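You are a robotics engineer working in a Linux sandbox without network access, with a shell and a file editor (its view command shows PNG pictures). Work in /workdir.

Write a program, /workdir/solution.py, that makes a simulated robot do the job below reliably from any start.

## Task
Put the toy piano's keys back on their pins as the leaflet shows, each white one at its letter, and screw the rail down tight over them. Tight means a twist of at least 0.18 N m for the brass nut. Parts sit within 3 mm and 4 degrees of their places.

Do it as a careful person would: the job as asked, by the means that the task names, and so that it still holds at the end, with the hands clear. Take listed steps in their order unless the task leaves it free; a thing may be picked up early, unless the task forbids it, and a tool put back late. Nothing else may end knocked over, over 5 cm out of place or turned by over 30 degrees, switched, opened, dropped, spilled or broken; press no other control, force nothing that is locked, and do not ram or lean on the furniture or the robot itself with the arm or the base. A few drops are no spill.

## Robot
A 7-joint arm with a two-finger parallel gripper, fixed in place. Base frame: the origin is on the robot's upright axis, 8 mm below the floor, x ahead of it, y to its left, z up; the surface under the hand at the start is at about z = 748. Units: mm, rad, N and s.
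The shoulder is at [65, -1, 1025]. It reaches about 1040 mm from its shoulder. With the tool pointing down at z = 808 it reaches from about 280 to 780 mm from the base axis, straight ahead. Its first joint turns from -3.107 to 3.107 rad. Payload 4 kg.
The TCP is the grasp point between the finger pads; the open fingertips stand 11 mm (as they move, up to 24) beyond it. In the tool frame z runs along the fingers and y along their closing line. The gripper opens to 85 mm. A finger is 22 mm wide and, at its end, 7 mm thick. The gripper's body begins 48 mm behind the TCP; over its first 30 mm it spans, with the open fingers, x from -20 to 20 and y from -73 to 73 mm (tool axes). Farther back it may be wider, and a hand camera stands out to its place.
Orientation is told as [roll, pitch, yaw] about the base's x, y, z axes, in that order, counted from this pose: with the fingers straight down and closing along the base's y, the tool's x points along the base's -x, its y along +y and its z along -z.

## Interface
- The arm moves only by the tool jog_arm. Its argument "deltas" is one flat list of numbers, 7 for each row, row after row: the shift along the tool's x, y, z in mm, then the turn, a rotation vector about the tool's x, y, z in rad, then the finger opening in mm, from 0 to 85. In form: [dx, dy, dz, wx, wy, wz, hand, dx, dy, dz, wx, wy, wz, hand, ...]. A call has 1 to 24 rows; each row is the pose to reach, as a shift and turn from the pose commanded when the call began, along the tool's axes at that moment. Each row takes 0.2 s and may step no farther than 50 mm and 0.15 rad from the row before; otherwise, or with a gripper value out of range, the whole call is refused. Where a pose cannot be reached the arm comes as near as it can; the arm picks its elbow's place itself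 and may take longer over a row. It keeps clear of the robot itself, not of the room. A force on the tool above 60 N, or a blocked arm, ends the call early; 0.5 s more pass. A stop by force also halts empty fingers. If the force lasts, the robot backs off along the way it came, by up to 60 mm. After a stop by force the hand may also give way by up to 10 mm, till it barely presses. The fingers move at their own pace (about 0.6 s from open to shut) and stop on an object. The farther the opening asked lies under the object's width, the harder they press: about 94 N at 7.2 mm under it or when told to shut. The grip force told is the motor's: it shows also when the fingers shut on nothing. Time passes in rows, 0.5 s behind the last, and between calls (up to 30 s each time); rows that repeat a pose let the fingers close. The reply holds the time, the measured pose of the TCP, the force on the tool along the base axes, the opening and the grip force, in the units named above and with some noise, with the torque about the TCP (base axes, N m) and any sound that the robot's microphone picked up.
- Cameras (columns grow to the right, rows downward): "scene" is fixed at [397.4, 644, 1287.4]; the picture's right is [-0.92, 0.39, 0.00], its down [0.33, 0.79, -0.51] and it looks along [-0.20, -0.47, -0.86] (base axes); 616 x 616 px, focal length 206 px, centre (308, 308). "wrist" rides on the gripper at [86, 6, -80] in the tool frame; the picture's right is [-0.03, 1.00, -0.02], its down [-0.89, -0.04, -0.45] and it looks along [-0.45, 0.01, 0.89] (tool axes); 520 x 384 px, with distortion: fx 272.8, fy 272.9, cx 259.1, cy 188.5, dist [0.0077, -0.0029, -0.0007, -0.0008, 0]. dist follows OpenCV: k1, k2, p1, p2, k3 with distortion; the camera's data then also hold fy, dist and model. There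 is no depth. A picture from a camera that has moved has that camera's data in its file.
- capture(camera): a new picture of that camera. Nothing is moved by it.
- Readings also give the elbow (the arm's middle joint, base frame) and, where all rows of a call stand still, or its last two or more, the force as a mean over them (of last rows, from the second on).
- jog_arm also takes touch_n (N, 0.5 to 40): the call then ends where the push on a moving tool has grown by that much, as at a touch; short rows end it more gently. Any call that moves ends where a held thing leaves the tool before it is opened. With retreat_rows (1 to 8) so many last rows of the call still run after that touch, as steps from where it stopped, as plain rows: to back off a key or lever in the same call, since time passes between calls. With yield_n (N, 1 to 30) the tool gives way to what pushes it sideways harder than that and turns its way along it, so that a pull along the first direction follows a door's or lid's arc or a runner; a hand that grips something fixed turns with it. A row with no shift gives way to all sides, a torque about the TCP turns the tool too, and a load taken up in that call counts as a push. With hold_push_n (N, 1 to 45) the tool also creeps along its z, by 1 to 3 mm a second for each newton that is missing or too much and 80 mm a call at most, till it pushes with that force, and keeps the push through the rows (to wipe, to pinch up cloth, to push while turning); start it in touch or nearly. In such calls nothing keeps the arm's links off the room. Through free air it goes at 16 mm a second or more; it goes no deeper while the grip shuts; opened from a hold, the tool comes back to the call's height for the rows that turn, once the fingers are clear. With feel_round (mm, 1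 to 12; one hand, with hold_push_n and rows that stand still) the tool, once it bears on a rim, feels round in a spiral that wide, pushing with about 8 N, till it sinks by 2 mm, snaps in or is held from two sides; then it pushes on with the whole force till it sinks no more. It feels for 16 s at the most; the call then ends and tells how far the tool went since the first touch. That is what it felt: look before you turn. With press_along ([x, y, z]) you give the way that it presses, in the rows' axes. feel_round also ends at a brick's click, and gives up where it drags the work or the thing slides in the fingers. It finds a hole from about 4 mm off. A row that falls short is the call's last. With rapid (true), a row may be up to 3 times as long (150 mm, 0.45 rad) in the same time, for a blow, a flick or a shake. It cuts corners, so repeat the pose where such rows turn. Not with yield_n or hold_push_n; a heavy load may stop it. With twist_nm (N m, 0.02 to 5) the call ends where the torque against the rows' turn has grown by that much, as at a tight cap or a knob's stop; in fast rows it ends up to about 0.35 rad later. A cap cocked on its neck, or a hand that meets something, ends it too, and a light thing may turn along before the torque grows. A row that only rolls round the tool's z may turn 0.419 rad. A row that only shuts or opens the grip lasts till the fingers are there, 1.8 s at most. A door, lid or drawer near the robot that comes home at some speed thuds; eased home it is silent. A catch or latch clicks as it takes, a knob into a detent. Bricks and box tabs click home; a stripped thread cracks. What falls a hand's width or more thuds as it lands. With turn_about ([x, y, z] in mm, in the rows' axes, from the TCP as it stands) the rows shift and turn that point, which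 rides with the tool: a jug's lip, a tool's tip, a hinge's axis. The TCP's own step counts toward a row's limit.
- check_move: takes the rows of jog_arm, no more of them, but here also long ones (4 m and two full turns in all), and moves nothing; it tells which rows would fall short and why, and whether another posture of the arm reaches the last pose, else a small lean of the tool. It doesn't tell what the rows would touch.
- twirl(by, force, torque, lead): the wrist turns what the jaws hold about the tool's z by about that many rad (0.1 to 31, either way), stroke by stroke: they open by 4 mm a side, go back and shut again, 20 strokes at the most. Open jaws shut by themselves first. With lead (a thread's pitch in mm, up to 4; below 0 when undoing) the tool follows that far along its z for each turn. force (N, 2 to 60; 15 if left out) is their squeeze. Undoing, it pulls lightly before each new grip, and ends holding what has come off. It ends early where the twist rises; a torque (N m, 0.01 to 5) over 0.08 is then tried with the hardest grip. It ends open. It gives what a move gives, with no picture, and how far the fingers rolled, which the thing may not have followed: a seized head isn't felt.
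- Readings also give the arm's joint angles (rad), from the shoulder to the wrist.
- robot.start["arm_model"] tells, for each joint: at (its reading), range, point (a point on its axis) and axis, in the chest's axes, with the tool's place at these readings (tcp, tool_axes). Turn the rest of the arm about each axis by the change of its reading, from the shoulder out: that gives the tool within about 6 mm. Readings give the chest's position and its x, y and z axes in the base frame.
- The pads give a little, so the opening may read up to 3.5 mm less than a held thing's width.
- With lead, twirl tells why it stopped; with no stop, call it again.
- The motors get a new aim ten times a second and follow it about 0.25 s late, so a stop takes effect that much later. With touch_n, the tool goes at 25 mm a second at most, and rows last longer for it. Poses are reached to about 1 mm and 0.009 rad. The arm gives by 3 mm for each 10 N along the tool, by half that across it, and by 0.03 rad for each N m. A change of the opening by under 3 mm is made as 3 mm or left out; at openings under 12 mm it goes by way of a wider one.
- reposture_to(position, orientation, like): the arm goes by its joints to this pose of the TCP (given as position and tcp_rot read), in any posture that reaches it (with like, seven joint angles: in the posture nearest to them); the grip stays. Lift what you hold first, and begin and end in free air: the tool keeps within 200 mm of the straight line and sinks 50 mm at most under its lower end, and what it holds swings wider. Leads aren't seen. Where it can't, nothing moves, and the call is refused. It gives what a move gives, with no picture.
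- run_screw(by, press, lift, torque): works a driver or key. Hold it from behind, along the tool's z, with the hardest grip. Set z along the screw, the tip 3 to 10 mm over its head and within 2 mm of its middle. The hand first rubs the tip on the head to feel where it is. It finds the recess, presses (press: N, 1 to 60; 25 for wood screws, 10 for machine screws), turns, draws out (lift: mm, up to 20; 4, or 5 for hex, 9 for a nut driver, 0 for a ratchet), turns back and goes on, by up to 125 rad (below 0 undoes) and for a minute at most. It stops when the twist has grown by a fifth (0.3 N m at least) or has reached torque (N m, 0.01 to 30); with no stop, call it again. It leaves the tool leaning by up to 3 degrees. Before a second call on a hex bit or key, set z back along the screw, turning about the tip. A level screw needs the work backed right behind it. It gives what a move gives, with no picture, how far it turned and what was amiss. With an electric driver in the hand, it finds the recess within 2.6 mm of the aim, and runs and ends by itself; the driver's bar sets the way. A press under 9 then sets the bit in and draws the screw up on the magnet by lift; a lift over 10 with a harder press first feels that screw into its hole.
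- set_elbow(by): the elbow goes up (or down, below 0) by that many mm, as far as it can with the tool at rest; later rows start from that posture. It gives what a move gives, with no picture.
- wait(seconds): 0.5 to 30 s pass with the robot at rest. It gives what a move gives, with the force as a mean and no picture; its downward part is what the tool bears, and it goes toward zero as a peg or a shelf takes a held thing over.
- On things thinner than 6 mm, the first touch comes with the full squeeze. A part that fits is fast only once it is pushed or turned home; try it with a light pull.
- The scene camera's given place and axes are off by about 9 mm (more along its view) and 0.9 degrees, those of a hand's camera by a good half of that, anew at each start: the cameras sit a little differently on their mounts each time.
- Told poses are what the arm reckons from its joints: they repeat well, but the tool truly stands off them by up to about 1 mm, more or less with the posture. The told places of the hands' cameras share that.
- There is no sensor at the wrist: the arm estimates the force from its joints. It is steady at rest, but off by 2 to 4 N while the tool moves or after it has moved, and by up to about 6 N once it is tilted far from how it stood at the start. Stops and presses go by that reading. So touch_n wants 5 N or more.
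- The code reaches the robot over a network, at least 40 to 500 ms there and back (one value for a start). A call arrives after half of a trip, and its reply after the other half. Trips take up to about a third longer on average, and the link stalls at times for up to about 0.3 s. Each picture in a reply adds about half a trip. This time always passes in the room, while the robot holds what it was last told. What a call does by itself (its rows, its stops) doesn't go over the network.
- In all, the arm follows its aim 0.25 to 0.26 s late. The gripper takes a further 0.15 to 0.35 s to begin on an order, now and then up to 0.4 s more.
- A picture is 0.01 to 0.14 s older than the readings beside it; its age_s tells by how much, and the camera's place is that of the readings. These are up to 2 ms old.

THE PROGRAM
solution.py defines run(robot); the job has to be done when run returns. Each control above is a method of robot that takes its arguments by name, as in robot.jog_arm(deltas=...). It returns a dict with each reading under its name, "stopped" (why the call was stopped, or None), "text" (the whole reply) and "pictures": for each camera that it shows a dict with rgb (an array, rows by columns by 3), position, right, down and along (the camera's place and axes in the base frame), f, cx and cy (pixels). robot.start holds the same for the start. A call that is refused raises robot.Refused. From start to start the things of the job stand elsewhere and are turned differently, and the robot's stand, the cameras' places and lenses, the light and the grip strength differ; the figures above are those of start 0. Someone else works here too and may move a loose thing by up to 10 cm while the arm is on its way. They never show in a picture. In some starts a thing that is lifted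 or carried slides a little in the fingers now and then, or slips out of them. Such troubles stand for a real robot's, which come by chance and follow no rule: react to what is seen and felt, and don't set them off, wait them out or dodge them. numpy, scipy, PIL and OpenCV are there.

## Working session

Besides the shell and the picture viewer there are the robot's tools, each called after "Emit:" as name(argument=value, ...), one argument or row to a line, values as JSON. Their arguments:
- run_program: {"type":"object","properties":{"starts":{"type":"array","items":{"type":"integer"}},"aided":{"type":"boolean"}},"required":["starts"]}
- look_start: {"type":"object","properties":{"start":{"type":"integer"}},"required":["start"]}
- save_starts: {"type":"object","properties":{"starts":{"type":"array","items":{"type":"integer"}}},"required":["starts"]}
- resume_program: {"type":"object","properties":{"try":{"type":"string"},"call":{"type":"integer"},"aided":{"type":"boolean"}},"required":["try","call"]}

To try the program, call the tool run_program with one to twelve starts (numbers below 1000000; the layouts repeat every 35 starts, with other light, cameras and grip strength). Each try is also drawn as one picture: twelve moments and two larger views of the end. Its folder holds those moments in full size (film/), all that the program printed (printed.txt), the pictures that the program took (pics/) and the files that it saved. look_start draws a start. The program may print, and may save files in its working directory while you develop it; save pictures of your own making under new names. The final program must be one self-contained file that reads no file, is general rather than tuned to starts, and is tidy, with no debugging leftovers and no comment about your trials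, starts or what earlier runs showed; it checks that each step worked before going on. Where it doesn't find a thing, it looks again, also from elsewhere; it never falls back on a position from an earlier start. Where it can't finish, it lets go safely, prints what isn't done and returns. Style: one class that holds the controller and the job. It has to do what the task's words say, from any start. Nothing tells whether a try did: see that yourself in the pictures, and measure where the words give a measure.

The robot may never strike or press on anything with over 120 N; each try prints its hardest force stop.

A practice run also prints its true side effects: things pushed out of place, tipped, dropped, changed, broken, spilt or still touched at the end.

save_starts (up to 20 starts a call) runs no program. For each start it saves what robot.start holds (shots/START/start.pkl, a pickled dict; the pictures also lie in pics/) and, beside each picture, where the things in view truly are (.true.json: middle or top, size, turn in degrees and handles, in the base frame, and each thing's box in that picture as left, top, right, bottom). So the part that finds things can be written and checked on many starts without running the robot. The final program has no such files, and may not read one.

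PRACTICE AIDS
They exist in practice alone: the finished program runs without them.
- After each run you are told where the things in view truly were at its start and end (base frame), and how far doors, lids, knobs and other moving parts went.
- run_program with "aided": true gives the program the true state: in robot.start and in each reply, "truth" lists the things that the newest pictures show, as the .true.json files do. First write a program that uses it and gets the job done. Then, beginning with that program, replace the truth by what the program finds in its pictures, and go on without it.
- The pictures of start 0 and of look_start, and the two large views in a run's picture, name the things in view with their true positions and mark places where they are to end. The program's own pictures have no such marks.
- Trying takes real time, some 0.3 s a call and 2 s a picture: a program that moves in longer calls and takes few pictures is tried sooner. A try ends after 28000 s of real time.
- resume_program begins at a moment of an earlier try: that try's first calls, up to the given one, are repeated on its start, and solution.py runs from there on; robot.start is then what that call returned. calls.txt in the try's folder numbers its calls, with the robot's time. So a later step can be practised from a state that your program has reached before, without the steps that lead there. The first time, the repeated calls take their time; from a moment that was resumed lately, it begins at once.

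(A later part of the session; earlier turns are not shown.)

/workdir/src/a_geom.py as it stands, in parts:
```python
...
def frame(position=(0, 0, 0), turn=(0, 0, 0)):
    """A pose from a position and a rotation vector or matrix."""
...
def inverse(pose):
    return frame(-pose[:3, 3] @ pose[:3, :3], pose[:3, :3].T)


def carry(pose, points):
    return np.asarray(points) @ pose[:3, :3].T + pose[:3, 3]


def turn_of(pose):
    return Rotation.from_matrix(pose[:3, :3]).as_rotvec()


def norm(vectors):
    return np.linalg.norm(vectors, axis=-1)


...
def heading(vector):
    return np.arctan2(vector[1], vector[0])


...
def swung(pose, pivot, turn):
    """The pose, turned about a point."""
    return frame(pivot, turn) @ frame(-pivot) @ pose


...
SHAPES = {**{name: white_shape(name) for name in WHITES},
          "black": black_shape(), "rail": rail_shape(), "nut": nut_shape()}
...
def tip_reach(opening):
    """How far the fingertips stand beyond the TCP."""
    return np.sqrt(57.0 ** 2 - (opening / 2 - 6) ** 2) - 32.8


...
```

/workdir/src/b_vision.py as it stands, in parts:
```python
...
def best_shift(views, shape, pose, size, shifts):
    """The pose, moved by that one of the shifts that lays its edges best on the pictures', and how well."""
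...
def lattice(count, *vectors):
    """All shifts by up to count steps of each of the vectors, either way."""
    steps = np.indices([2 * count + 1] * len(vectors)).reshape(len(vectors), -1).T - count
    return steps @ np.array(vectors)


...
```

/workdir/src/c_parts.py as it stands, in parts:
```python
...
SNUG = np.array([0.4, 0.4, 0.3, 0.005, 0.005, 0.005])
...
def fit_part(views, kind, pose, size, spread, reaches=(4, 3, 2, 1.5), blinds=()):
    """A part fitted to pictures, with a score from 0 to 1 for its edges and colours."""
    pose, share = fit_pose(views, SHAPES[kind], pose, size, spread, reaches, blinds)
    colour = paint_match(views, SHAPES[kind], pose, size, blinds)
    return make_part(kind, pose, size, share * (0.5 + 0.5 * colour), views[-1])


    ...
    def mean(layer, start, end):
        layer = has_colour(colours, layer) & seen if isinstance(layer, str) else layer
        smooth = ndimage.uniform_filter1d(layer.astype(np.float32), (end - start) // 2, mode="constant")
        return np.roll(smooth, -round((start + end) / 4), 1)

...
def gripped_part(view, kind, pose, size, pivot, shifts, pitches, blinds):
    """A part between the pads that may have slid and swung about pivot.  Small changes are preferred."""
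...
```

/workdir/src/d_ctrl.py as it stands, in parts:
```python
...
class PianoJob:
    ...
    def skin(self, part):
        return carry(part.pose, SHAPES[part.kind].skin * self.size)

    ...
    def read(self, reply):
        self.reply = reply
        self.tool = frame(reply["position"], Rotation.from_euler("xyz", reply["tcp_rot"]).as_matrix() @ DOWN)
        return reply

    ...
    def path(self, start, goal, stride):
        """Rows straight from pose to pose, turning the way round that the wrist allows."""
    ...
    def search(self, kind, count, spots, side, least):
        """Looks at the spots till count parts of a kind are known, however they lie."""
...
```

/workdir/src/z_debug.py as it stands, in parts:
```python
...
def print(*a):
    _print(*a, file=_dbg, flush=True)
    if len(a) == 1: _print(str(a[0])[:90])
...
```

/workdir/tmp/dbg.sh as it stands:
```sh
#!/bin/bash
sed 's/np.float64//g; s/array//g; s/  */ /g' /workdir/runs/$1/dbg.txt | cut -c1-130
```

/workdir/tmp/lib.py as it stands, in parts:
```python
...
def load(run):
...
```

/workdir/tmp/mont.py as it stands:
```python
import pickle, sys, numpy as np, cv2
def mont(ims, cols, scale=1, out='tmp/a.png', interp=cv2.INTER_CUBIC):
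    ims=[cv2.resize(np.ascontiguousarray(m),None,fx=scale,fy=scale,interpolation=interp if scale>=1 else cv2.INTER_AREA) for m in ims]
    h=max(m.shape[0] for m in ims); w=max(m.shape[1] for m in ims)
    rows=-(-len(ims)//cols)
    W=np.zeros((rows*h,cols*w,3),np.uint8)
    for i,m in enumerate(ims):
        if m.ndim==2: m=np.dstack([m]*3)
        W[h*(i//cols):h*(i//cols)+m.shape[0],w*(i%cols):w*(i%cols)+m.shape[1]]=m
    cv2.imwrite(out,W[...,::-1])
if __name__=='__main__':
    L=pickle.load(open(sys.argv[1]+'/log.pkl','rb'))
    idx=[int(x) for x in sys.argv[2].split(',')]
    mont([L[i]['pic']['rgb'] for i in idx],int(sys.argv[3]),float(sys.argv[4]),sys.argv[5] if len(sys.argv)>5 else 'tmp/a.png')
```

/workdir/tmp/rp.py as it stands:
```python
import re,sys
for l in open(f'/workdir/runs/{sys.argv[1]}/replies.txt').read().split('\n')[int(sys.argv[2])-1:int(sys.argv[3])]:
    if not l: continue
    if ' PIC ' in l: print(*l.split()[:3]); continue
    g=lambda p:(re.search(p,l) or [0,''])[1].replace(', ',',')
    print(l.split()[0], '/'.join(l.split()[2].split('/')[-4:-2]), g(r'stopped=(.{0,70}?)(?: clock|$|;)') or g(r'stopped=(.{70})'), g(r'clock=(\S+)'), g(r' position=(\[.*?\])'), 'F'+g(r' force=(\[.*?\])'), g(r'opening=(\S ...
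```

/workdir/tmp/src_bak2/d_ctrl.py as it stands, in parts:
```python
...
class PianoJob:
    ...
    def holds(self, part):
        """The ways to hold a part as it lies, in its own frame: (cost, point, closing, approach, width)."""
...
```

Emit:
run_program(
  starts=[57,60],
  aided=true,
)

```text
start 57: the program crashed; ended at 1609 s after 448 calls; force stops 0; side effects: none; picture: runs/025_start57/film.png
truly, at the start (base frame, mm): white piano key middle [415.0, 525.0, 749.0], turned 120.0 degrees; black piano key middle [277.0, 441.0, 754.0], turned 122.0 degrees; white piano key middle [614.0, 265.0, 749.0], turned -69.0 degrees; black piano key middle [256.0, 472.0, 754.0], turned -72.0 degrees; white piano key middle [383.0, 550.0, 749.0], turned -58.0 degrees; white piano key middle [676.0, 149.0, 749.0], turned -14.0 degrees; black piano key middle [201.0, 499.0, 754.0], turned 116.0 degrees; white piano key middle [332.0, 647.0, 749.0], turned 143.0 degrees; black piano key middle [498.0, 178.0, 754.0], turned -54.0 degrees; white piano key middle [761.0, 91.0, 746.0], turned 56.0 degrees; black piano key middle [538.0, 116.0, 754.0], turned 64.0 degrees; white piano key middle [626.0, 215.0, 749.0], turned 125.0 degrees; white piano key middle [338.0, 589.0, 749.0], turned 129.0 degrees; stop rail middle [376.0, 252.0, 749.0], turned -61.0 degrees; brass nut middle [613.0, 90.0, 748.0], turned -62.0 degrees; brass nut middle [558.0, -4.0, 748.0], turned -2.0 degrees
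truly, at the end (base frame, mm): white piano key middle [415.0, 525.0, 749.0], turned 120.0 degrees; black piano key middle [277.0, 441.0, 754.0], turned 122.0 degrees; white piano key middle [614.0, 265.0, 749.0], turned -69.0 degrees; black piano key middle [256.0, 472.0, 754.0], turned -72.0 degrees; white piano key middle [383.0, 550.0, 749.0], turned -58.0 degrees; white piano key middle [676.0, 149.0, 749.0], turned -14.0 degrees; black piano key middle [201.0, 499.0, 754.0], turned 116.0 degrees; white piano key middle [332.0, 647.0, 749.0], turned 143.0 degrees; black piano key middle [498.0, 178.0, 754.0], turned -54.0 degrees; black piano key middle [538.0, 116.0, 754.0], turned 64.0 degrees; white piano key middle [626.0, 215.0, 749.0], turned 125.0 degrees; white piano key middle [338.0, 589.0, 749.0], turned 129.0 degrees; stop rail middle [471.0, 338.0, 784.0], turned -157.0 degrees; brass nut middle [613.0, 90.0, 748.0], turned -62.0 degrees; brass nut middle [558.0, -4.0, 748.0], turned -2.0 degrees; toy piano case middle [443.0, 365.0, 773.0], turned -161.0 degrees
rail: it slipped out of the fingers
rail: the fingers didn't get round it
rail: it is no longer where it was
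rail: the fingers didn't get round it
rail: it is no longer where it was
rail: the fingers didn't close on it
rail: it is no longer where it was
rail: the fingers didn't close on it
rail: the fingers didn't get round it
rail: the fingers didn't get round it
rail: it is no longer where it was
rail: it is no longer where it was
rail: the fingers didn't get round it
rail: it is no longer where it was
rail: the fingers didn't get round it
rail: it is no longer where it was
real 1973 cpu 731 pics 176
Traceback (most recent call last):
  File "solution.py", line 1679, in run
    experiment(job)
    ~~~~~~~~~~^^^^^
  File "solution.py", line 1691, in experiment
    job.install(job.todo[0]); job.todo.pop(0)
    ~~~~~~~~~~~^^^^^^^^^^^^^
  File "solution.py", line 902, in install
    raise Unfinished(f"the {seat.name} can't be put in")
<run_path>.Unfinished: the rail can't be put in

start 60: the program crashed; ended at 488 s after 155 calls; force stops 0; side effects: none; picture: runs/025_start60/film.png
truly, at the start (base frame, mm): white piano key middle [422.0, 612.0, 767.0], turned 124.0 degrees; black piano key middle [303.0, 467.0, 772.0], turned -37.0 degrees; white piano key middle [441.0, 554.0, 767.0], turned 136.0 degrees; black piano key middle [283.0, 490.0, 772.0], turned 153.0 degrees; white piano key middle [325.0, 704.0, 767.0], turned -13.0 degrees; white piano key middle [758.0, 210.0, 767.0], turned 138.0 degrees; black piano key middle [220.0, 584.0, 772.0], turned 99.0 degrees; white piano key middle [683.0, 288.0, 767.0], turned -55.0 degrees; black piano key middle [538.0, 222.0, 772.0], turned -62.0 degrees; white piano key middle [639.0, 317.0, 767.0], turned 126.0 degrees; black piano key middle [554.0, 165.0, 772.0], turned 122.0 degrees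; white piano key middle [712.0, 214.0, 767.0], turned 148.0 degrees; white piano key middle [364.0, 664.0, 767.0], turned 137.0 degrees; stop rail middle [409.0, 301.0, 767.0], turned 135.0 degrees; brass nut middle [805.0, 157.0, 757.0], turned -97.0 degrees; brass nut middle [729.0, 85.0, 757.0], turned 152.0 degrees
truly, at the end (base frame, mm): white piano key middle [422.0, 612.0, 767.0], turned 124.0 degrees; black piano key middle [304.0, 467.0, 772.0], turned -37.0 degrees; white piano key middle [441.0, 554.0, 767.0], turned 136.0 degrees; black piano key middle [283.0, 490.0, 772.0], turned 153.0 degrees; white piano key middle [325.0, 704.0, 767.0], turned -13.0 degrees; black piano key middle [220.0, 584.0, 772.0], turned 99.0 degrees; white piano key middle [683.0, 288.0, 767.0], turned -55.0 degrees; black piano key middle [538.0, 222.0, 772.0], turned -62.0 degrees; white piano key middle [639.0, 317.0, 767.0], turned 126.0 degrees; black piano key middle [554.0, 165.0, 772.0], turned 122.0 degrees; white piano key middle [364.0, 664.0, 767.0], turned 137.0 degrees; stop rail middle [544.0, 439.0, 802.0], turned 130.0 degrees; brass nut middle [478.0, 516.0, 817.0], turned 133.0 degrees; toy piano case middle [511.0, 412.0, 791.0], turned -50.0 degrees; blue project board middle [484.0, 391.0, 754.0], turned -51.0 degrees; toy piano leaflet middle [671.0, 653.0, 882.0], turned -57.0 degrees
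bass nut: the fingers didn't close on it
real 907 cpu 12 pics 44
Traceback (most recent call last):
  File "solution.py", line 1679, in run
    experiment(job)
    ~~~~~~~~~~^^^^^
  File "solution.py", line 1691, in experiment
    job.install(job.todo[0]); job.todo.pop(0)
    ~~~~~~~~~~~^^^^^^^^^^^^^
  File "solution.py", line 904, in install
    self.tighten(seat)
    ~~~~~~~~~~~~^^^^^^
  File "solution.py", line 1638, in tighten
    raise Unfinished(f"the {seat.name} doesn't get tight")
<run_path>.Unfinished: the bass nut doesn't get tight
```

```bash
cd /workdir && sed -n 3,22p runs/025_start57/dbg.txt | sed 's/np.float64//; s/array//g' | cut -c1-130; python3 tmp/rp.py 025_start57 36 62; echo; grep -v '^   held' runs/025_start60/dbg.txt | sed -n 3,34p | sed 's/np.float64//; s/array//g; s/the twist at the wrist rose to the//' | cut -c1-130
```

```text
examine rail [374. 251. 747.] 0.99 ('rail', (0.96), ([376., 252., 749.]), ([-0.,  0.,  1.]))
rail pick 0.99 [  23.7 -165.5  -18. ] flat cost 0.1 free 9.4 [-0. 19. 33.] t 71.8
   held [ 0.8 -0.   0.4  0.2  0.1  0.4] 0.79
   held [ 0.3  1.3 -5.5  4.9  0.   0.3] 0.85
   case [ 0.7  0.7  0.1 -0.  -0.   0. ] 0.97
   held [ 0.  -0.   0.1  0.   0.   0.1] 0.79
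   case [ 0.5 -0.3  0.2 -0.   0.  -0.1] 0.96
   down 15.2 0.5 [-0.9, 1.8, 2.1]
   held [ 0.1  0.3 -0.  -0.1  0.1  0.4] 0.82
   case [-0.5  0.1 -0.   0.  -0.   0.2] 0.28
rail: it slipped out of the fingers
examine rail [460. 333. 791.] 0.95 ('rail', (0.73), ([475., 274., 785.]), ([-0.99, -0.01, -0.13]))
rail pick 0.73 [ 59.4 -72.5  28.4] [-0.99 -0.01 -0.13] cost 0.0 free 9.4 [-26.  19.   9.] t 122.3
rail: the fingers didn't get round it
examine rail [475. 274. 785.] 0.73 ('rail', (0.61), ([467., 269., 785.]), ([-0.69,  0.11, -0.72]))
rail: it is no longer where it was
examine rail [471. 282. 782.] 0.96 ('rail', (0.7), ([473., 282., 786.]), ([-1.  , -0.02, -0.02]))
rail pick 0.7 [ 67.7 -74.8  28.4] [ 1.    0.02 -0.02] cost 0.0 free 14.9 [26. 19.  9.] t 206.5
rail: the fingers didn't get round it
examine rail [473. 282. 786.] 0.7 ('rail', (0.65), ([473., 282., 784.]), ([1.  , 0.01, 0.  ]))
36 PIC 16
37 look_from/travel None 71.8 [365.9,268.5,852.2] F[-0.6,-1.0,0.5] 41.5
38 PIC 17
39 install/pick None 73.9 [366.4,269.3,801.7] F[-1.1,-0.2,3.0] 30.7
40 pick/feel None 75.8 [367.5,268.3,771.5] F[-0.4,-1.3,1.5] 30.7
41 pick/grip None 77.5 [367.5,268.4,771.7] F[-0.6,-1.3,1.3] 15.1
42 PIC 18
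43 install/pick None 79.1 [367.2,268.3,807.3] F[-1.1,-0.8,0.4] 15.1
44 line_up/travel None 80.1 [367.1,268.9,849.3] F[0.2,-1.1,-1.4] 15.1
45 line_up/travel None 82.3 [497.0,404.0,851.6] F[-3.1,-2.3,-1.1] 15.1
46 PIC 19
47 line_up/travel None 84.0 [497.0,405.6,844.0] F[1.6,-1.2,-1.3] 15.1
48 PIC 20
49 lower/line_up None 85.7 [496.8,405.3,843.6] F[1.2,0.2,-0.9] 15.1
50 lower/line_up None 86.6 [496.8,405.3,843.6] F[-0.7,1.0,0.3] 15.1
51 lower/line_up None 87.5 [496.7,405.3,843.6] F[-0.7,1.0,0.2] 15.1
52 lower/line_up None 88.4 [496.6,405.2,843.5] F[-0.8,2.2,-0.3] 15.1
53 lower/feel stopped in row 6: the force on the tool changed by as much as was aske 90.3 [496.2,405.1,825.3] F[-2.4,1.6,2.4] 15.1
54 lower/feel stopped in row 3: the force on the tool changed by as much as was aske 91.7 [496.1,405.0,825.3] F[-0.9,1.8,2.1] 15.1
55 insert/lower None 93.0 [497.4,403.0,849.1] F[-1.2,-0.6,-12.8] 15.7
56 line_up/travel None 94.2 [497.5,404.2,856.2] F[-0.5,0.5,-12.2] 15.7
57 PIC 21
58 look_from/travel stopped in row 14: the held thing left the tool 98.2 [450.3,347.2,1045.8] F[2.0,-0.6,-0.8] 8.7
59 look_from/travel None 100.1 [400.5,308.1,973.2] F[0.5,0.0,0.5] 8.7
60 PIC 22
61 look_from/travel None 109.6 [465.7,317.7,930.1] F[-0.4,-2.9,-1.1] 8.7
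62 PIC 23

examine rail [408. 300. 768.] 0.99 ('rail', (0.91), ([408., 301., 767.]), ([0.01, 0.  , 1.  ]))
rail pick 0.99 [  21.7 -166.4  -17.8] flat cost 0.1 free 9.4 [ 0. 19. 33.] t 66.1
   case [ 0.2  0.1 -0.1  0.   0.  -0. ] 0.99
   case [-0.1 -0.5 -0.   0.  -0.  -0. ] 0.99
   down 0.3 0.5 [-0.9, -1.0, 2.0]
   seated [-0.2  0.  -0.6  0.7 -0.7  0. ] 0.75
   felt [0.8 0.6]
rail yaw [(129.0, [542.0, 438.0, 802.0])] -50.87242634666109 [541.87 438.02 792.92]
nut pick 0.9 [391.6 -54.  -26.7] flat cost 0.0 free 5.6 [-0.  0. 28.] t 105.6
bass nut: the fingers didn't close on it
examine nut [695.   5. 752.] 0.96 ('nut', (0.88), ([698.,   6., 757.]), ([ 0.01, -0.  ,  1.  ]))
nut pick 0.91 [ 433.6 -127.9  -26.7] flat cost 0.0 free 5.6 [ 0.  0. 28.] t 135.8
   case [ 0.2  1.  -0.1 -0.   0.  -0.1] 0.89
   case [-0.6  0.1 -0.1 -0.   0.   0. ] 0.86
   down 5.9 6.5 [0.1, -0.1, 0.4]
   seated [0.2 0.2 6.1 2.  0.4 0. ] 0.95
   case [ 0.1  0.1  0.  -0.   0.   0. ] 0.87
   seated [ 0.1  0.2  5.8  1.8  0.4 -0. ] 0.95
   twirl 0.3 None 15.359 [479.3 517.  841.9] 
   twirl 0.3 None 12.566 [478.9 516.7 841. ] 
   twirl 0.3  torque asked for 3.927 [478.7 516.6 841.1] 
   twirl 1.0 None 0.244 [478.3 516.4 841. ] 
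   case [-0.3 -0.3  0.  -0.   0.  -0.1] 0.86
   reached 0.3 0.002
   case [ 0.1 -0.1  0.  -0.   0.   0. ] 0.85
   seated [-0.   0.1  1.2  1.2  0.2 -0. ] 0.93
   twirl 0.3  torque asked for 0.0 [478.9 516.6 838.7] 
   twirl 1.0 None 0.244 [479.1 516.5 838.8] 
   case [-0.1  0.   0.  -0.   0.   0.2] 0.85
   reached 0.3 0.003
   case [ 0.1  0.   0.1 -0.  -0.   0. ] 0.87
   seated [ 0.  -0.1  1.   0.2  0.4  0. ] 0.96
```

```bash
cd /workdir && python3 - <<'E'
exec(open('/workdir/tmp/lib.py').read())
V,st=load('025_start57')
for i in range(18,22):
    v=V[i]; c=V[20].l['state']['case']
    t=[t for t in v.l['truth'] if t['name']=='stop rail'][0]
    print(i,{k:t[k] for k in t if k not in('name','box')}, 'in tool',carry(inverse(v.tool),t['centre']),'in case',carry(inverse(c),t['centre']), 'tool', np.degrees(turn_of(inverse(c)@v.tool@frame(turn=np.pi*X))))
print([ (t['centre'],t['yaw'],t.get('tilt')) for i in (3,19,20,21) for t in V[i].l['truth'] if 'case' in t['name']], np.degrees(heading(c[:,0])),st.size)
mont([V[i].image.astype(np.uint8) for i in (18,20,21)],3,1,'/workdir/tmp/v.png')
E
sed -n '47p;49,55p' runs/025_start57/replies.txt | python3 -c "
import sys,re
for l in sys.stdin: print(re.search(r'deltas.: (.*?\))',l)[1],re.search(r'tcp_rot=(\[.*?\])',l)[1], re.search(r'wrist_torque=(\[.*?\])',l)[1])"; grep -h -A12 '^rail pick' runs/01[89]*/dbg.txt runs/021*/dbg.txt | awk '/rail pick/{p=1;printf "\n"} /nut|examine/{p=0} p&&/down|felt|rail:/{printf "%s |",$0}' | cut -c1-150
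```

```text
18 {'centre': [377.0, 252.0, 749.0], 'size': [226.0, 15.0, 17.0], 'yaw': -61.0, 'tilt': 0, 'foot_top_z': [740.0, 758.0]} in tool [-19.16   0.1   22.6 ] in case [  23.28 -165.89   -8.41] tool [  0.26  -0.33 170.62]
19 {'centre': [509.0, 389.0, 829.0], 'size': [226.0, 15.0, 17.0], 'yaw': -52.0, 'tilt': 1, 'foot_top_z': [819.0, 839.0]} in tool [-19.22  -0.42  22.62] in case [-0.54 22.86 71.59] tool [ -0.65  -0.08 179.61]
20 {'centre': [509.0, 390.0, 823.0], 'size': [226.0, 15.0, 17.0], 'yaw': -52.0, 'tilt': 5, 'foot_top_z': [804.0, 841.0]} in tool [-18.04  -0.27  22.46] in case [-1.32 23.48 65.59] tool [ -7.79  -0.4  179.42]
21 {'centre': [511.0, 388.0, 835.0], 'size': [226.0, 15.0, 17.0], 'yaw': -52.0, 'tilt': 6, 'foot_top_z': [817.0, 852.0]} in tool [-18.77   0.61  23.2 ] in case [ 1.49 23.79 77.59] tool [ -9.48   0.52 179.17]
[] -51.12827527450108 0.9493138831830666
(2, [1.07, 0.5, 8.04, -0.0, -0.08, 0.0, 8.69]) [0.005, -0.087, -0.899] [0.08, 0.39, 0.0]
(1, [-0.59, -0.52, 0.32, 0.0, -0.0, 0.0, 8.69]) [0.005, -0.087, -0.907] [0.19, 0.36, 0.0]
(1, [-0.34, -0.19, 0.06, 0.0, -0.0, -0.0, 8.69]) [0.003, -0.087, -0.907] [0.22, 0.23, 0.03]
(1, [-0.34, -0.19, 0.06, -0.0, -0.0, -0.0, 8.69]) [0.003, -0.087, -0.907] [0.22, 0.22, 0.05]
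(1, [-0.37, -0.15, 0.06, -0.0, -0.0, -0.0, 8.69]) [0.005, -0.088, -0.91] [0.22, 0.21, -0.01]
(7, [2.57, -0.23, 32.81, 0.0, -0.0, -0.0, 8.69]) [0.003, -0.092, -0.909] [0.19, -0.11, -0.01]
(3, [0.45, 0.17, 14.7, -0.0, 0.0, -0.0, 8.69]) [0.003, -0.092, -0.909] [0.23, 0.1, -0.03]
(3, [-2.74, 0.51, -24.07, -0.0, 0.0, -0.0, 8.69]) [0.01, -0.086, -0.901] [0.46, -0.37, -0.07]

   down 0.2 0.5 [1.1, 1.1, 0.3] |   felt [0.6 0.5] |
   down 0.2 0.5 [0.2, -1.0, -0.2] |   felt [-0.1 -0.1] |
   down 1.1 0.5 [-1.0, -0.7, 1.6] |   felt [0.5 0.6] |
   down 2.3 0.5 [0.2, 0.0, 4.3] |   felt [0.3 0.1] |
   down 0.3 0.5 [0.1, -1.2, 1.5] |
   down -0.1 0.5 [2.5, 0.1, 0.2] |   felt [0.6 0.1] |
   down 1.2 0.5 [1.0, -1.0, 0.1] |
   down 0.3 0.5 [-1.3, 1.1, -0.8] |
   down 0.7 0.5 [-0.5, -1.0, 1.1] |   felt [0.6 0.6] |
   down 0.2 0.5 [0.6, 0.7, 0.7] |   felt [0.6 0.7] |
   down 0.3 0.5 [-0.1, 0.7, 1.0] |   felt [-0. -0.] |
   down 0.2 0.5 [0.6, 0.3, 0.9] |   felt [0.8 1. ] |
   down -0.0 0.5 [0.7, 0.9, -0.5] |
rail: dropped |
rail: it has to be taken another way |
   down 1.2 0.5 [3.7, 2.7, 0.6] |   felt [1.1 1.1] |
   down 1.0 0.5 [-0.2, 0.6, 2.3] |
```

View /workdir/tmp/v.png

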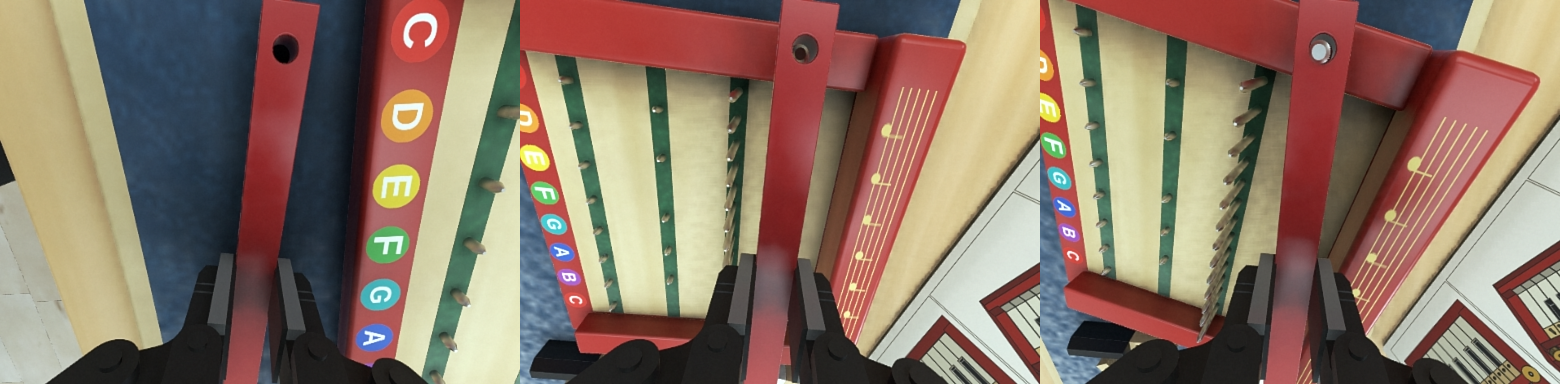

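```bash
cd /workdir && grep -h -B0 '^   held\| pick ' runs/01[3-9]*/dbg.txt runs/02[015]*/dbg.txt | python3 -c "
import sys,re,numpy as np
k=None;n=0
for l in sys.stdin:
    if ' pick ' in l: k=l.split(' pick ')[0]; flat='flat' in l; n+=1; continue
    v=np.array(re.search(r'\[(.*)\]',l)[1].split(),float)
    if k!='nut' and (np.abs(v[:3]).max()>1.6 or np.abs(v[3:]).max()>1.5): print(k,'flat' if flat else '',v[[1,2,3]].tolist(),l.split()[-1],end=' | ')
print(n)"; cat tmp/slides.py | head -20
```

```text
C  [-0.3, -0.5, -0.9] 0.85 | exec(open('tmp/lib.py').read())
import re
for run in sys.argv[1:]:
    V,st=load(run); out=[]; last=None
    for i,v in enumerate(V):
        if 'check_hold' in v.l['tag'] and v.l['truth']:
            t=min(v.l['truth'],key=lambda t:norm(t['centre']-carry(v.tool,25*Z))); p=carry(inverse(v.tool),t['centre'])
            if last is None or norm(p-last)>2: out.append(f"{i}{t['name'][:2]}{'' if last is None else '*'}({p[0]:.0f},{p[2]:.0f},{t.get('tilt')})")
            last=p
        else: last=None
    print(run,' '.join(out))
    L=open(f'runs/{run}/replies.txt').read().split('\n')
    for k,l in enumerate(L):
        g=lambda l:(float(re.search(r'clock=([\d.]+)',l)[1]),np.array(eval(re.search(r'position=(\[.*?\])',l)[1])))
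        if 'pick/grip' in l: t0,p0=g(l)
        if 'held thing left' in l: t,p=g(l); print('   slip call',k+1,round(t-t0,1),'s',(p-p0).round())Traceback (most recent call last):
  File "<string>", line 6, in <module>
    v=np.array(re.search(r'\[(.*)\]',l)[1].split(),float)
               ~~~~~~~~~~~~~~~~~~~~~~~~^^^
TypeError: 'NoneType' object is not subscriptable
```

```bash
cd /workdir && cat > tmp/t20.py <<'E'
exec(open('/workdir/tmp/lib.py').read())
import re
out=[]
for d in sorted(glob.glob('/workdir/runs/01[89]*')+glob.glob('/workdir/runs/02[15]*')):
    run=os.path.basename(d); V,st=load(run)
    L=[l for l in open(d+'/dbg.txt') if l.startswith('   held') or ' pick ' in l]
    P=[i for i,v in enumerate(V) if 'measure_hold' in v.l['tag']]; j=0
    for l in L:
        if ' pick ' in l:
            kind=l.split(' pick ')[0]; flat='flat' in l; g=np.array(re.search(r'\[([^\[]*)\] t ',l)[1].split(),float); pose=None; continue
        v=V[P[j]]; j+=1
        if not flat or kind=='nut': continue
        if pose is None:
            pose=inverse(frame(g,np.array([Y,X,-Z]).T)); first=v
            # pick-derived pose, made exact by the first picture
            dv=np.array(re.search(r'\[(.*)\]',l)[1].split(),float)
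            p=gripped_part(v,kind,v.tool@pose,st.size,v.tool[:3,3],lattice(10,.5*v.tool[:3,0]),[0],[])
            pose=inverse(v.tool)@p.pose; s0=p.score; n=0; continue
        n+=1
        if n>1 or s0<.6: continue
        name={'rail':'stop rail','black':'black piano key'}.get(kind,'white piano key')
        def tr(v):
            t=min((t for t in v.l['truth'] if t['name']==name),key=lambda t:norm(t['centre']-carry(v.tool@pose,SHAPES[kind].middle)))
            return carry(inverse(v.tool),t['centre']),t['tilt']
        try: (a,ta),(b,tb)=tr(first),tr(v)
        except ValueError: continue
        sv=SimpleNamespace(**{k:x for k,x in vars(v).items() if k!='l'}); sv.image=sv.image.astype(np.uint8)
        out.append(dict(run=run,i=P[j-1],kind=kind,pose=pose,view=sv,size=st.size,true=b-a,tilt=tb,s0=s0,est=np.array(re.search(r'\[(.*)\]',l)[1].split(),float),opening=v.l['opening']))
pickle.dump(out,open('/workdir/tmp/holds.pkl','wb')); print(len(out))
for o in out:
    if norm(o['true'])>1.8 or o['tilt']>1 or np.abs(o['est']).max()>1.5: print(o['run'],o['i'],o['kind'],'true',o['true'].round(1),o['tilt'],'est',o['est'][1:4])
E
python3 tmp/t20.py
```

```text
193
018_start16 95 rail true [-0.   0.5  0.3] 0 est [-0.1  1.  -1.6]
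018_start21 16 C true [-0.9  0.1  0. ] 1 est [0.7 2.6 1.3]
018_start21 26 D true [ 0.1 -2.3  0.8] 1 est [-0.1 -0.4 -0.4]
018_start21 31 E true [-0.1 -3.1  1. ] 0 est [ 0.  -0.2 -0.2]
018_start21 36 F true [-0.  -2.2  0.3] 0 est [ 0.1  0.  -0.1]
018_start21 41 G true [ 0.1 -1.8  1.2] 0 est [-0.1 -0.3 -0.2]
018_start21 56 high C true [ 0.1 -2.5  0.9] 0 est [ 0.1 -0.  -0. ]
018_start21 61 black true [0.9 0.2 0.5] 0 est [-0.1 -1.   1.6]
018_start21 66 black true [ 0.3 -2.5 -0.2] 0 est [0.3 0.1 1.4]
018_start21 72 black true [-0.4 -0.5  0.3] 0 est [ 0.3 -1.   3. ]
018_start21 78 black true [ 0.  -2.3 -0.1] 0 est [ 0.  -0.1 -0. ]
018_start21 83 black true [ 0.3 -2.3  0.2] 0 est [ 0.  -0.1 -0. ]
018_start5 16 C true [ 0.9 -0.1  3.7] 2 est [ 0.4 -1.4  1.9]
018_start5 31 F true [-0.5  0.1  1.7] 2 est [ 0.4 -0.7  1.7]
018_start9 26 E true [-0.2  0.3  1.9] 2 est [0.5 0.  1.5]
018_start9 36 G true [ 0.  -0.6  2.3] 1 est [ 0.3 -1.   1.5]
018_start9 66 black true [-0.4 -0.3  0.7] 3 est [-0.2 -1.6 -1.8]
018_start9 71 black true [-0.2  0.1  2. ] 4 est [-0.8 -3.  -3.3]
019_start53 21 D true [-0.1 -0.4 -0.7] 1 est [-1.  -0.7 -3. ]
019_start53 32 F true [ 0.6 -0.  -0.2] 0 est [-1.2 -0.5 -3.5]
019_start53 37 G true [ 0.5  0.2 -0.2] 0 est [-1.2 -1.  -3.1]
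019_start53 47 B true [-0.1 -0.1  0.1] 0 est [-0.9 -0.3 -3.4]
019_start53 72 black true [ 0.3  1.  -0.4] 0 est [-0.8 -0.6 -1.9]
019_start53 79 black true [ 0.6  0.2 -0.8] 0 est [-0.7 -0.5 -1.7]
019_start53 84 rail true [-0.4 -0.   0. ] 1 est [ 0.4 -3.9  1.5]
021_start42 33 F true [-0.1 -0.1  0. ] 0 est [-1.8 -1.7 -3.3]
021_start46 32 F true [-0.8 -0.3  1.6] 1 est [ 0.2 -1.2  1.3]
021_start48 85 black true [-0.2 -0.7 -0.1] 0 est [-1.3 -0.7 -3.2]
025_start57 19 rail true [-0.1 -0.5  0. ] 1 est [ 1.3 -5.5  4.9]
```

```bash
cd /workdir && cat > tmp/t21.py <<'E'
exec(open('/workdir/tmp/lib.py').read())
cv2.setNumThreads(1)
O=pickle.load(open('/workdir/tmp/holds.pkl','rb')); half=int(sys.argv[1]); rng=np.random.default_rng(half); R=[]
for o in O[half::2]:
    v=o['view']; v.image=v.image.astype(np.float32); kind=o['kind']; shape=SHAPES[kind]; size=o['size']
    ahead,_,down=v.tool[:3,:3].T; pivot=carry(v.tool,(tip_reach(o['opening'])-3)*Z)
    shifts=lattice(18,.5*ahead,.35*down)+2*down; true=v.tool@o['pose']
    real=o['tilt']>1 or o['true'][2]>1.5
    for k in range(1 if real else 12 if kind=='rail' else 3):
        s=np.array([rng.uniform(-5,5)*(rng.random()<.5),rng.uniform(0,4),rng.uniform(-.2,.2)])*(k>0)
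        pose=swung(frame(-s[0]*ahead-s[1]*down)@true,pivot,-s[2]*v.tool[:3,1])
        parts=[fit_part([v],kind,pose,size,SNUG,(3,2,1.5))]
        for pitch in np.sinh(np.arange(-12,13)/6)/6:
            start,_=best_shift([v],shape,swung(pose,pivot,pitch*v.tool[:3,1]),size,shifts)
            parts.append(fit_part([v],kind,start,size,2*SNUG,(3,2,1.5)))
        rows=[[p.score,norm(carry(p.pose-pose,shape.skin[::9]*size)).mean(),*(inverse(true)@p.pose)[1:3,3],np.degrees(turn_of(inverse(true)@p.pose)[0])] for p in parts]
        R.append(dict(run=o['run'],i=o['i'],kind=kind,real=real,s=s,rows=np.array(rows)))
pickle.dump(R,open(f'/workdir/tmp/holdres{half}.pkl','wb'))
E
export OMP_NUM_THREADS=1; time (python3 tmp/t21.py 0 & python3 tmp/t21.py 1; wait)
cat > tmp/t22.py <<'E'
import pickle,numpy as np
np.set_printoptions(precision=2,suppress=True,linewidth=200)
R=sum((pickle.load(open(f'/workdir/tmp/holdres{h}.pkl','rb')) for h in (0,1)),[])
for rail in (0,1):
    S=[r for r in R if (r['kind']=='rail')==rail and not r['real']]
    Z=[r for r in S if not r['s'].any()]; M=[r for r in S if r['s'].any()]
    print('rail' if rail else 'keys',len(Z),len(M),'unchanged score',np.percentile([r['rows'][0,0] for r in Z],[0,2,10,50]),'gain',np.percentile([r['rows'][:,0].max()-r['rows'][0,0] for r in Z],[50,90,98,100]))
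    for w,b in ((.03,0),(.03,.04),(.03,.08),(.05,0),(.05,.04),(.07,0),(.1,0)):
        def err(r):
            m=r['rows'][:,0]-w*np.sqrt(r['rows'][:,1]); m[0]+=b; return np.abs(r['rows'][m.argmax(),[2,4]])
        a,c=np.array([err(r) for r in Z]),np.array([err(r) for r in M])
        print(w,b,'still y',np.percentile(a[:,0],[90,100]),'pitch',np.percentile(a[:,1],[90,97,100]),' slid y',np.percentile(c[:,0],[50,90,100]),'pitch',np.percentile(c[:,1],[50,90,100]))
M=[r for r in R if r['kind']=='rail' and r['s'].any()]
a=np.array([[abs(r['s'][0]),abs(r['rows'][0,4]),r['rows'][0,0],r['rows'][:,0].max()-r['rows'][0,0]] for r in M])
for lo,hi in((0,2),(2,3),(3,4),(4,6),(6,8),(8,13)):
    k=(a[:,0]<1)&(a[:,1]>=lo)&(a[:,1]<hi); print(lo,hi,k.sum(),np.percentile(a[k,2],[10,50,90]),np.percentile(a[k,3],[10,50,90]))
E
python3 tmp/t22.py
```

```text
keys 169 338 unchanged score [0.6  0.74 0.82 0.91] gain [0.01 0.05 0.16 0.31]
0.03 0 still y [0.37 2.21] pitch [1.37 3.01 4.66]  slid y [0.18 1.1  3.45] pitch [0.46 2.79 9.8 ]
0.03 0.04 still y [0.11 2.21] pitch [0.15 2.86 4.66]  slid y [0.18 1.1  3.45] pitch [0.47 2.79 9.8 ]
0.03 0.08 still y [0.09 2.21] pitch [0.11 1.92 4.66]  slid y [0.19 1.15 3.73] pitch [0.48 2.94 9.8 ]
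0.05 0 still y [0.17 2.21] pitch [0.45 2.9  4.66]  slid y [0.19 1.18 3.32] pitch [0.47 3.   9.8 ]
0.05 0.04 still y [0.09 2.21] pitch [0.11 1.92 4.66]  slid y [0.19 1.22 3.73] pitch [0.48 3.17 9.8 ]
0.07 0 still y [0.13 2.21] pitch [0.32 2.11 4.66]  slid y [0.2  1.24 5.05] pitch [ 0.49  3.31 15.27]
0.1 0 still y [0.11 2.21] pitch [0.18 1.86 4.66]  slid y [0.22 1.67 4.64] pitch [ 0.59  4.53 12.31]
rail 17 187 unchanged score [0.65 0.68 0.75 0.83] gain [0.03 0.07 0.1  0.11]
0.03 0 still y [0.42 0.74] pitch [1.5  2.2  2.73]  slid y [0.3  0.88 1.72] pitch [1.54 3.79 8.81]
0.03 0.04 still y [0.29 0.74] pitch [0.59 2.03 2.73]  slid y [0.3  0.89 1.72] pitch [1.54 3.84 8.81]
0.03 0.08 still y [0.16 0.23] pitch [0.12 0.14 0.14]  slid y [0.33 0.93 1.72] pitch [1.59 4.45 8.81]
0.05 0 still y [0.2  0.74] pitch [0.88 2.2  2.73]  slid y [0.32 0.93 1.99] pitch [1.54 4.47 8.81]
0.05 0.04 still y [0.16 0.26] pitch [0.14 0.18 0.22]  slid y [0.35 0.97 1.99] pitch [ 1.57  4.8  10.64]
0.07 0 still y [0.16 0.26] pitch [0.14 0.18 0.22]  slid y [0.35 1.   2.14] pitch [ 1.79  5.27 10.64]
0.1 0 still y [0.16 0.26] pitch [0.14 0.18 0.22]  slid y [0.45 1.16 5.57] pitch [ 2.69  6.76 11.03]
0 2 17 [0.62 0.74 0.86] [0.   0.09 0.28]
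2 3 13 [0.54 0.71 0.87] [0.02 0.12 0.26]
3 4 10 [0.48 0.67 0.79] [0.04 0.17 0.43]
4 6 22 [0.53 0.68 0.76] [0.11 0.2  0.33]
6 8 20 [0.37 0.6  0.65] [0.15 0.24 0.53]
8 13 37 [0.32 0.49 0.63] [0.19 0.32 0.6 ]
real	1m43.865s
user	2m57.947s
sys	0m17.969s
```

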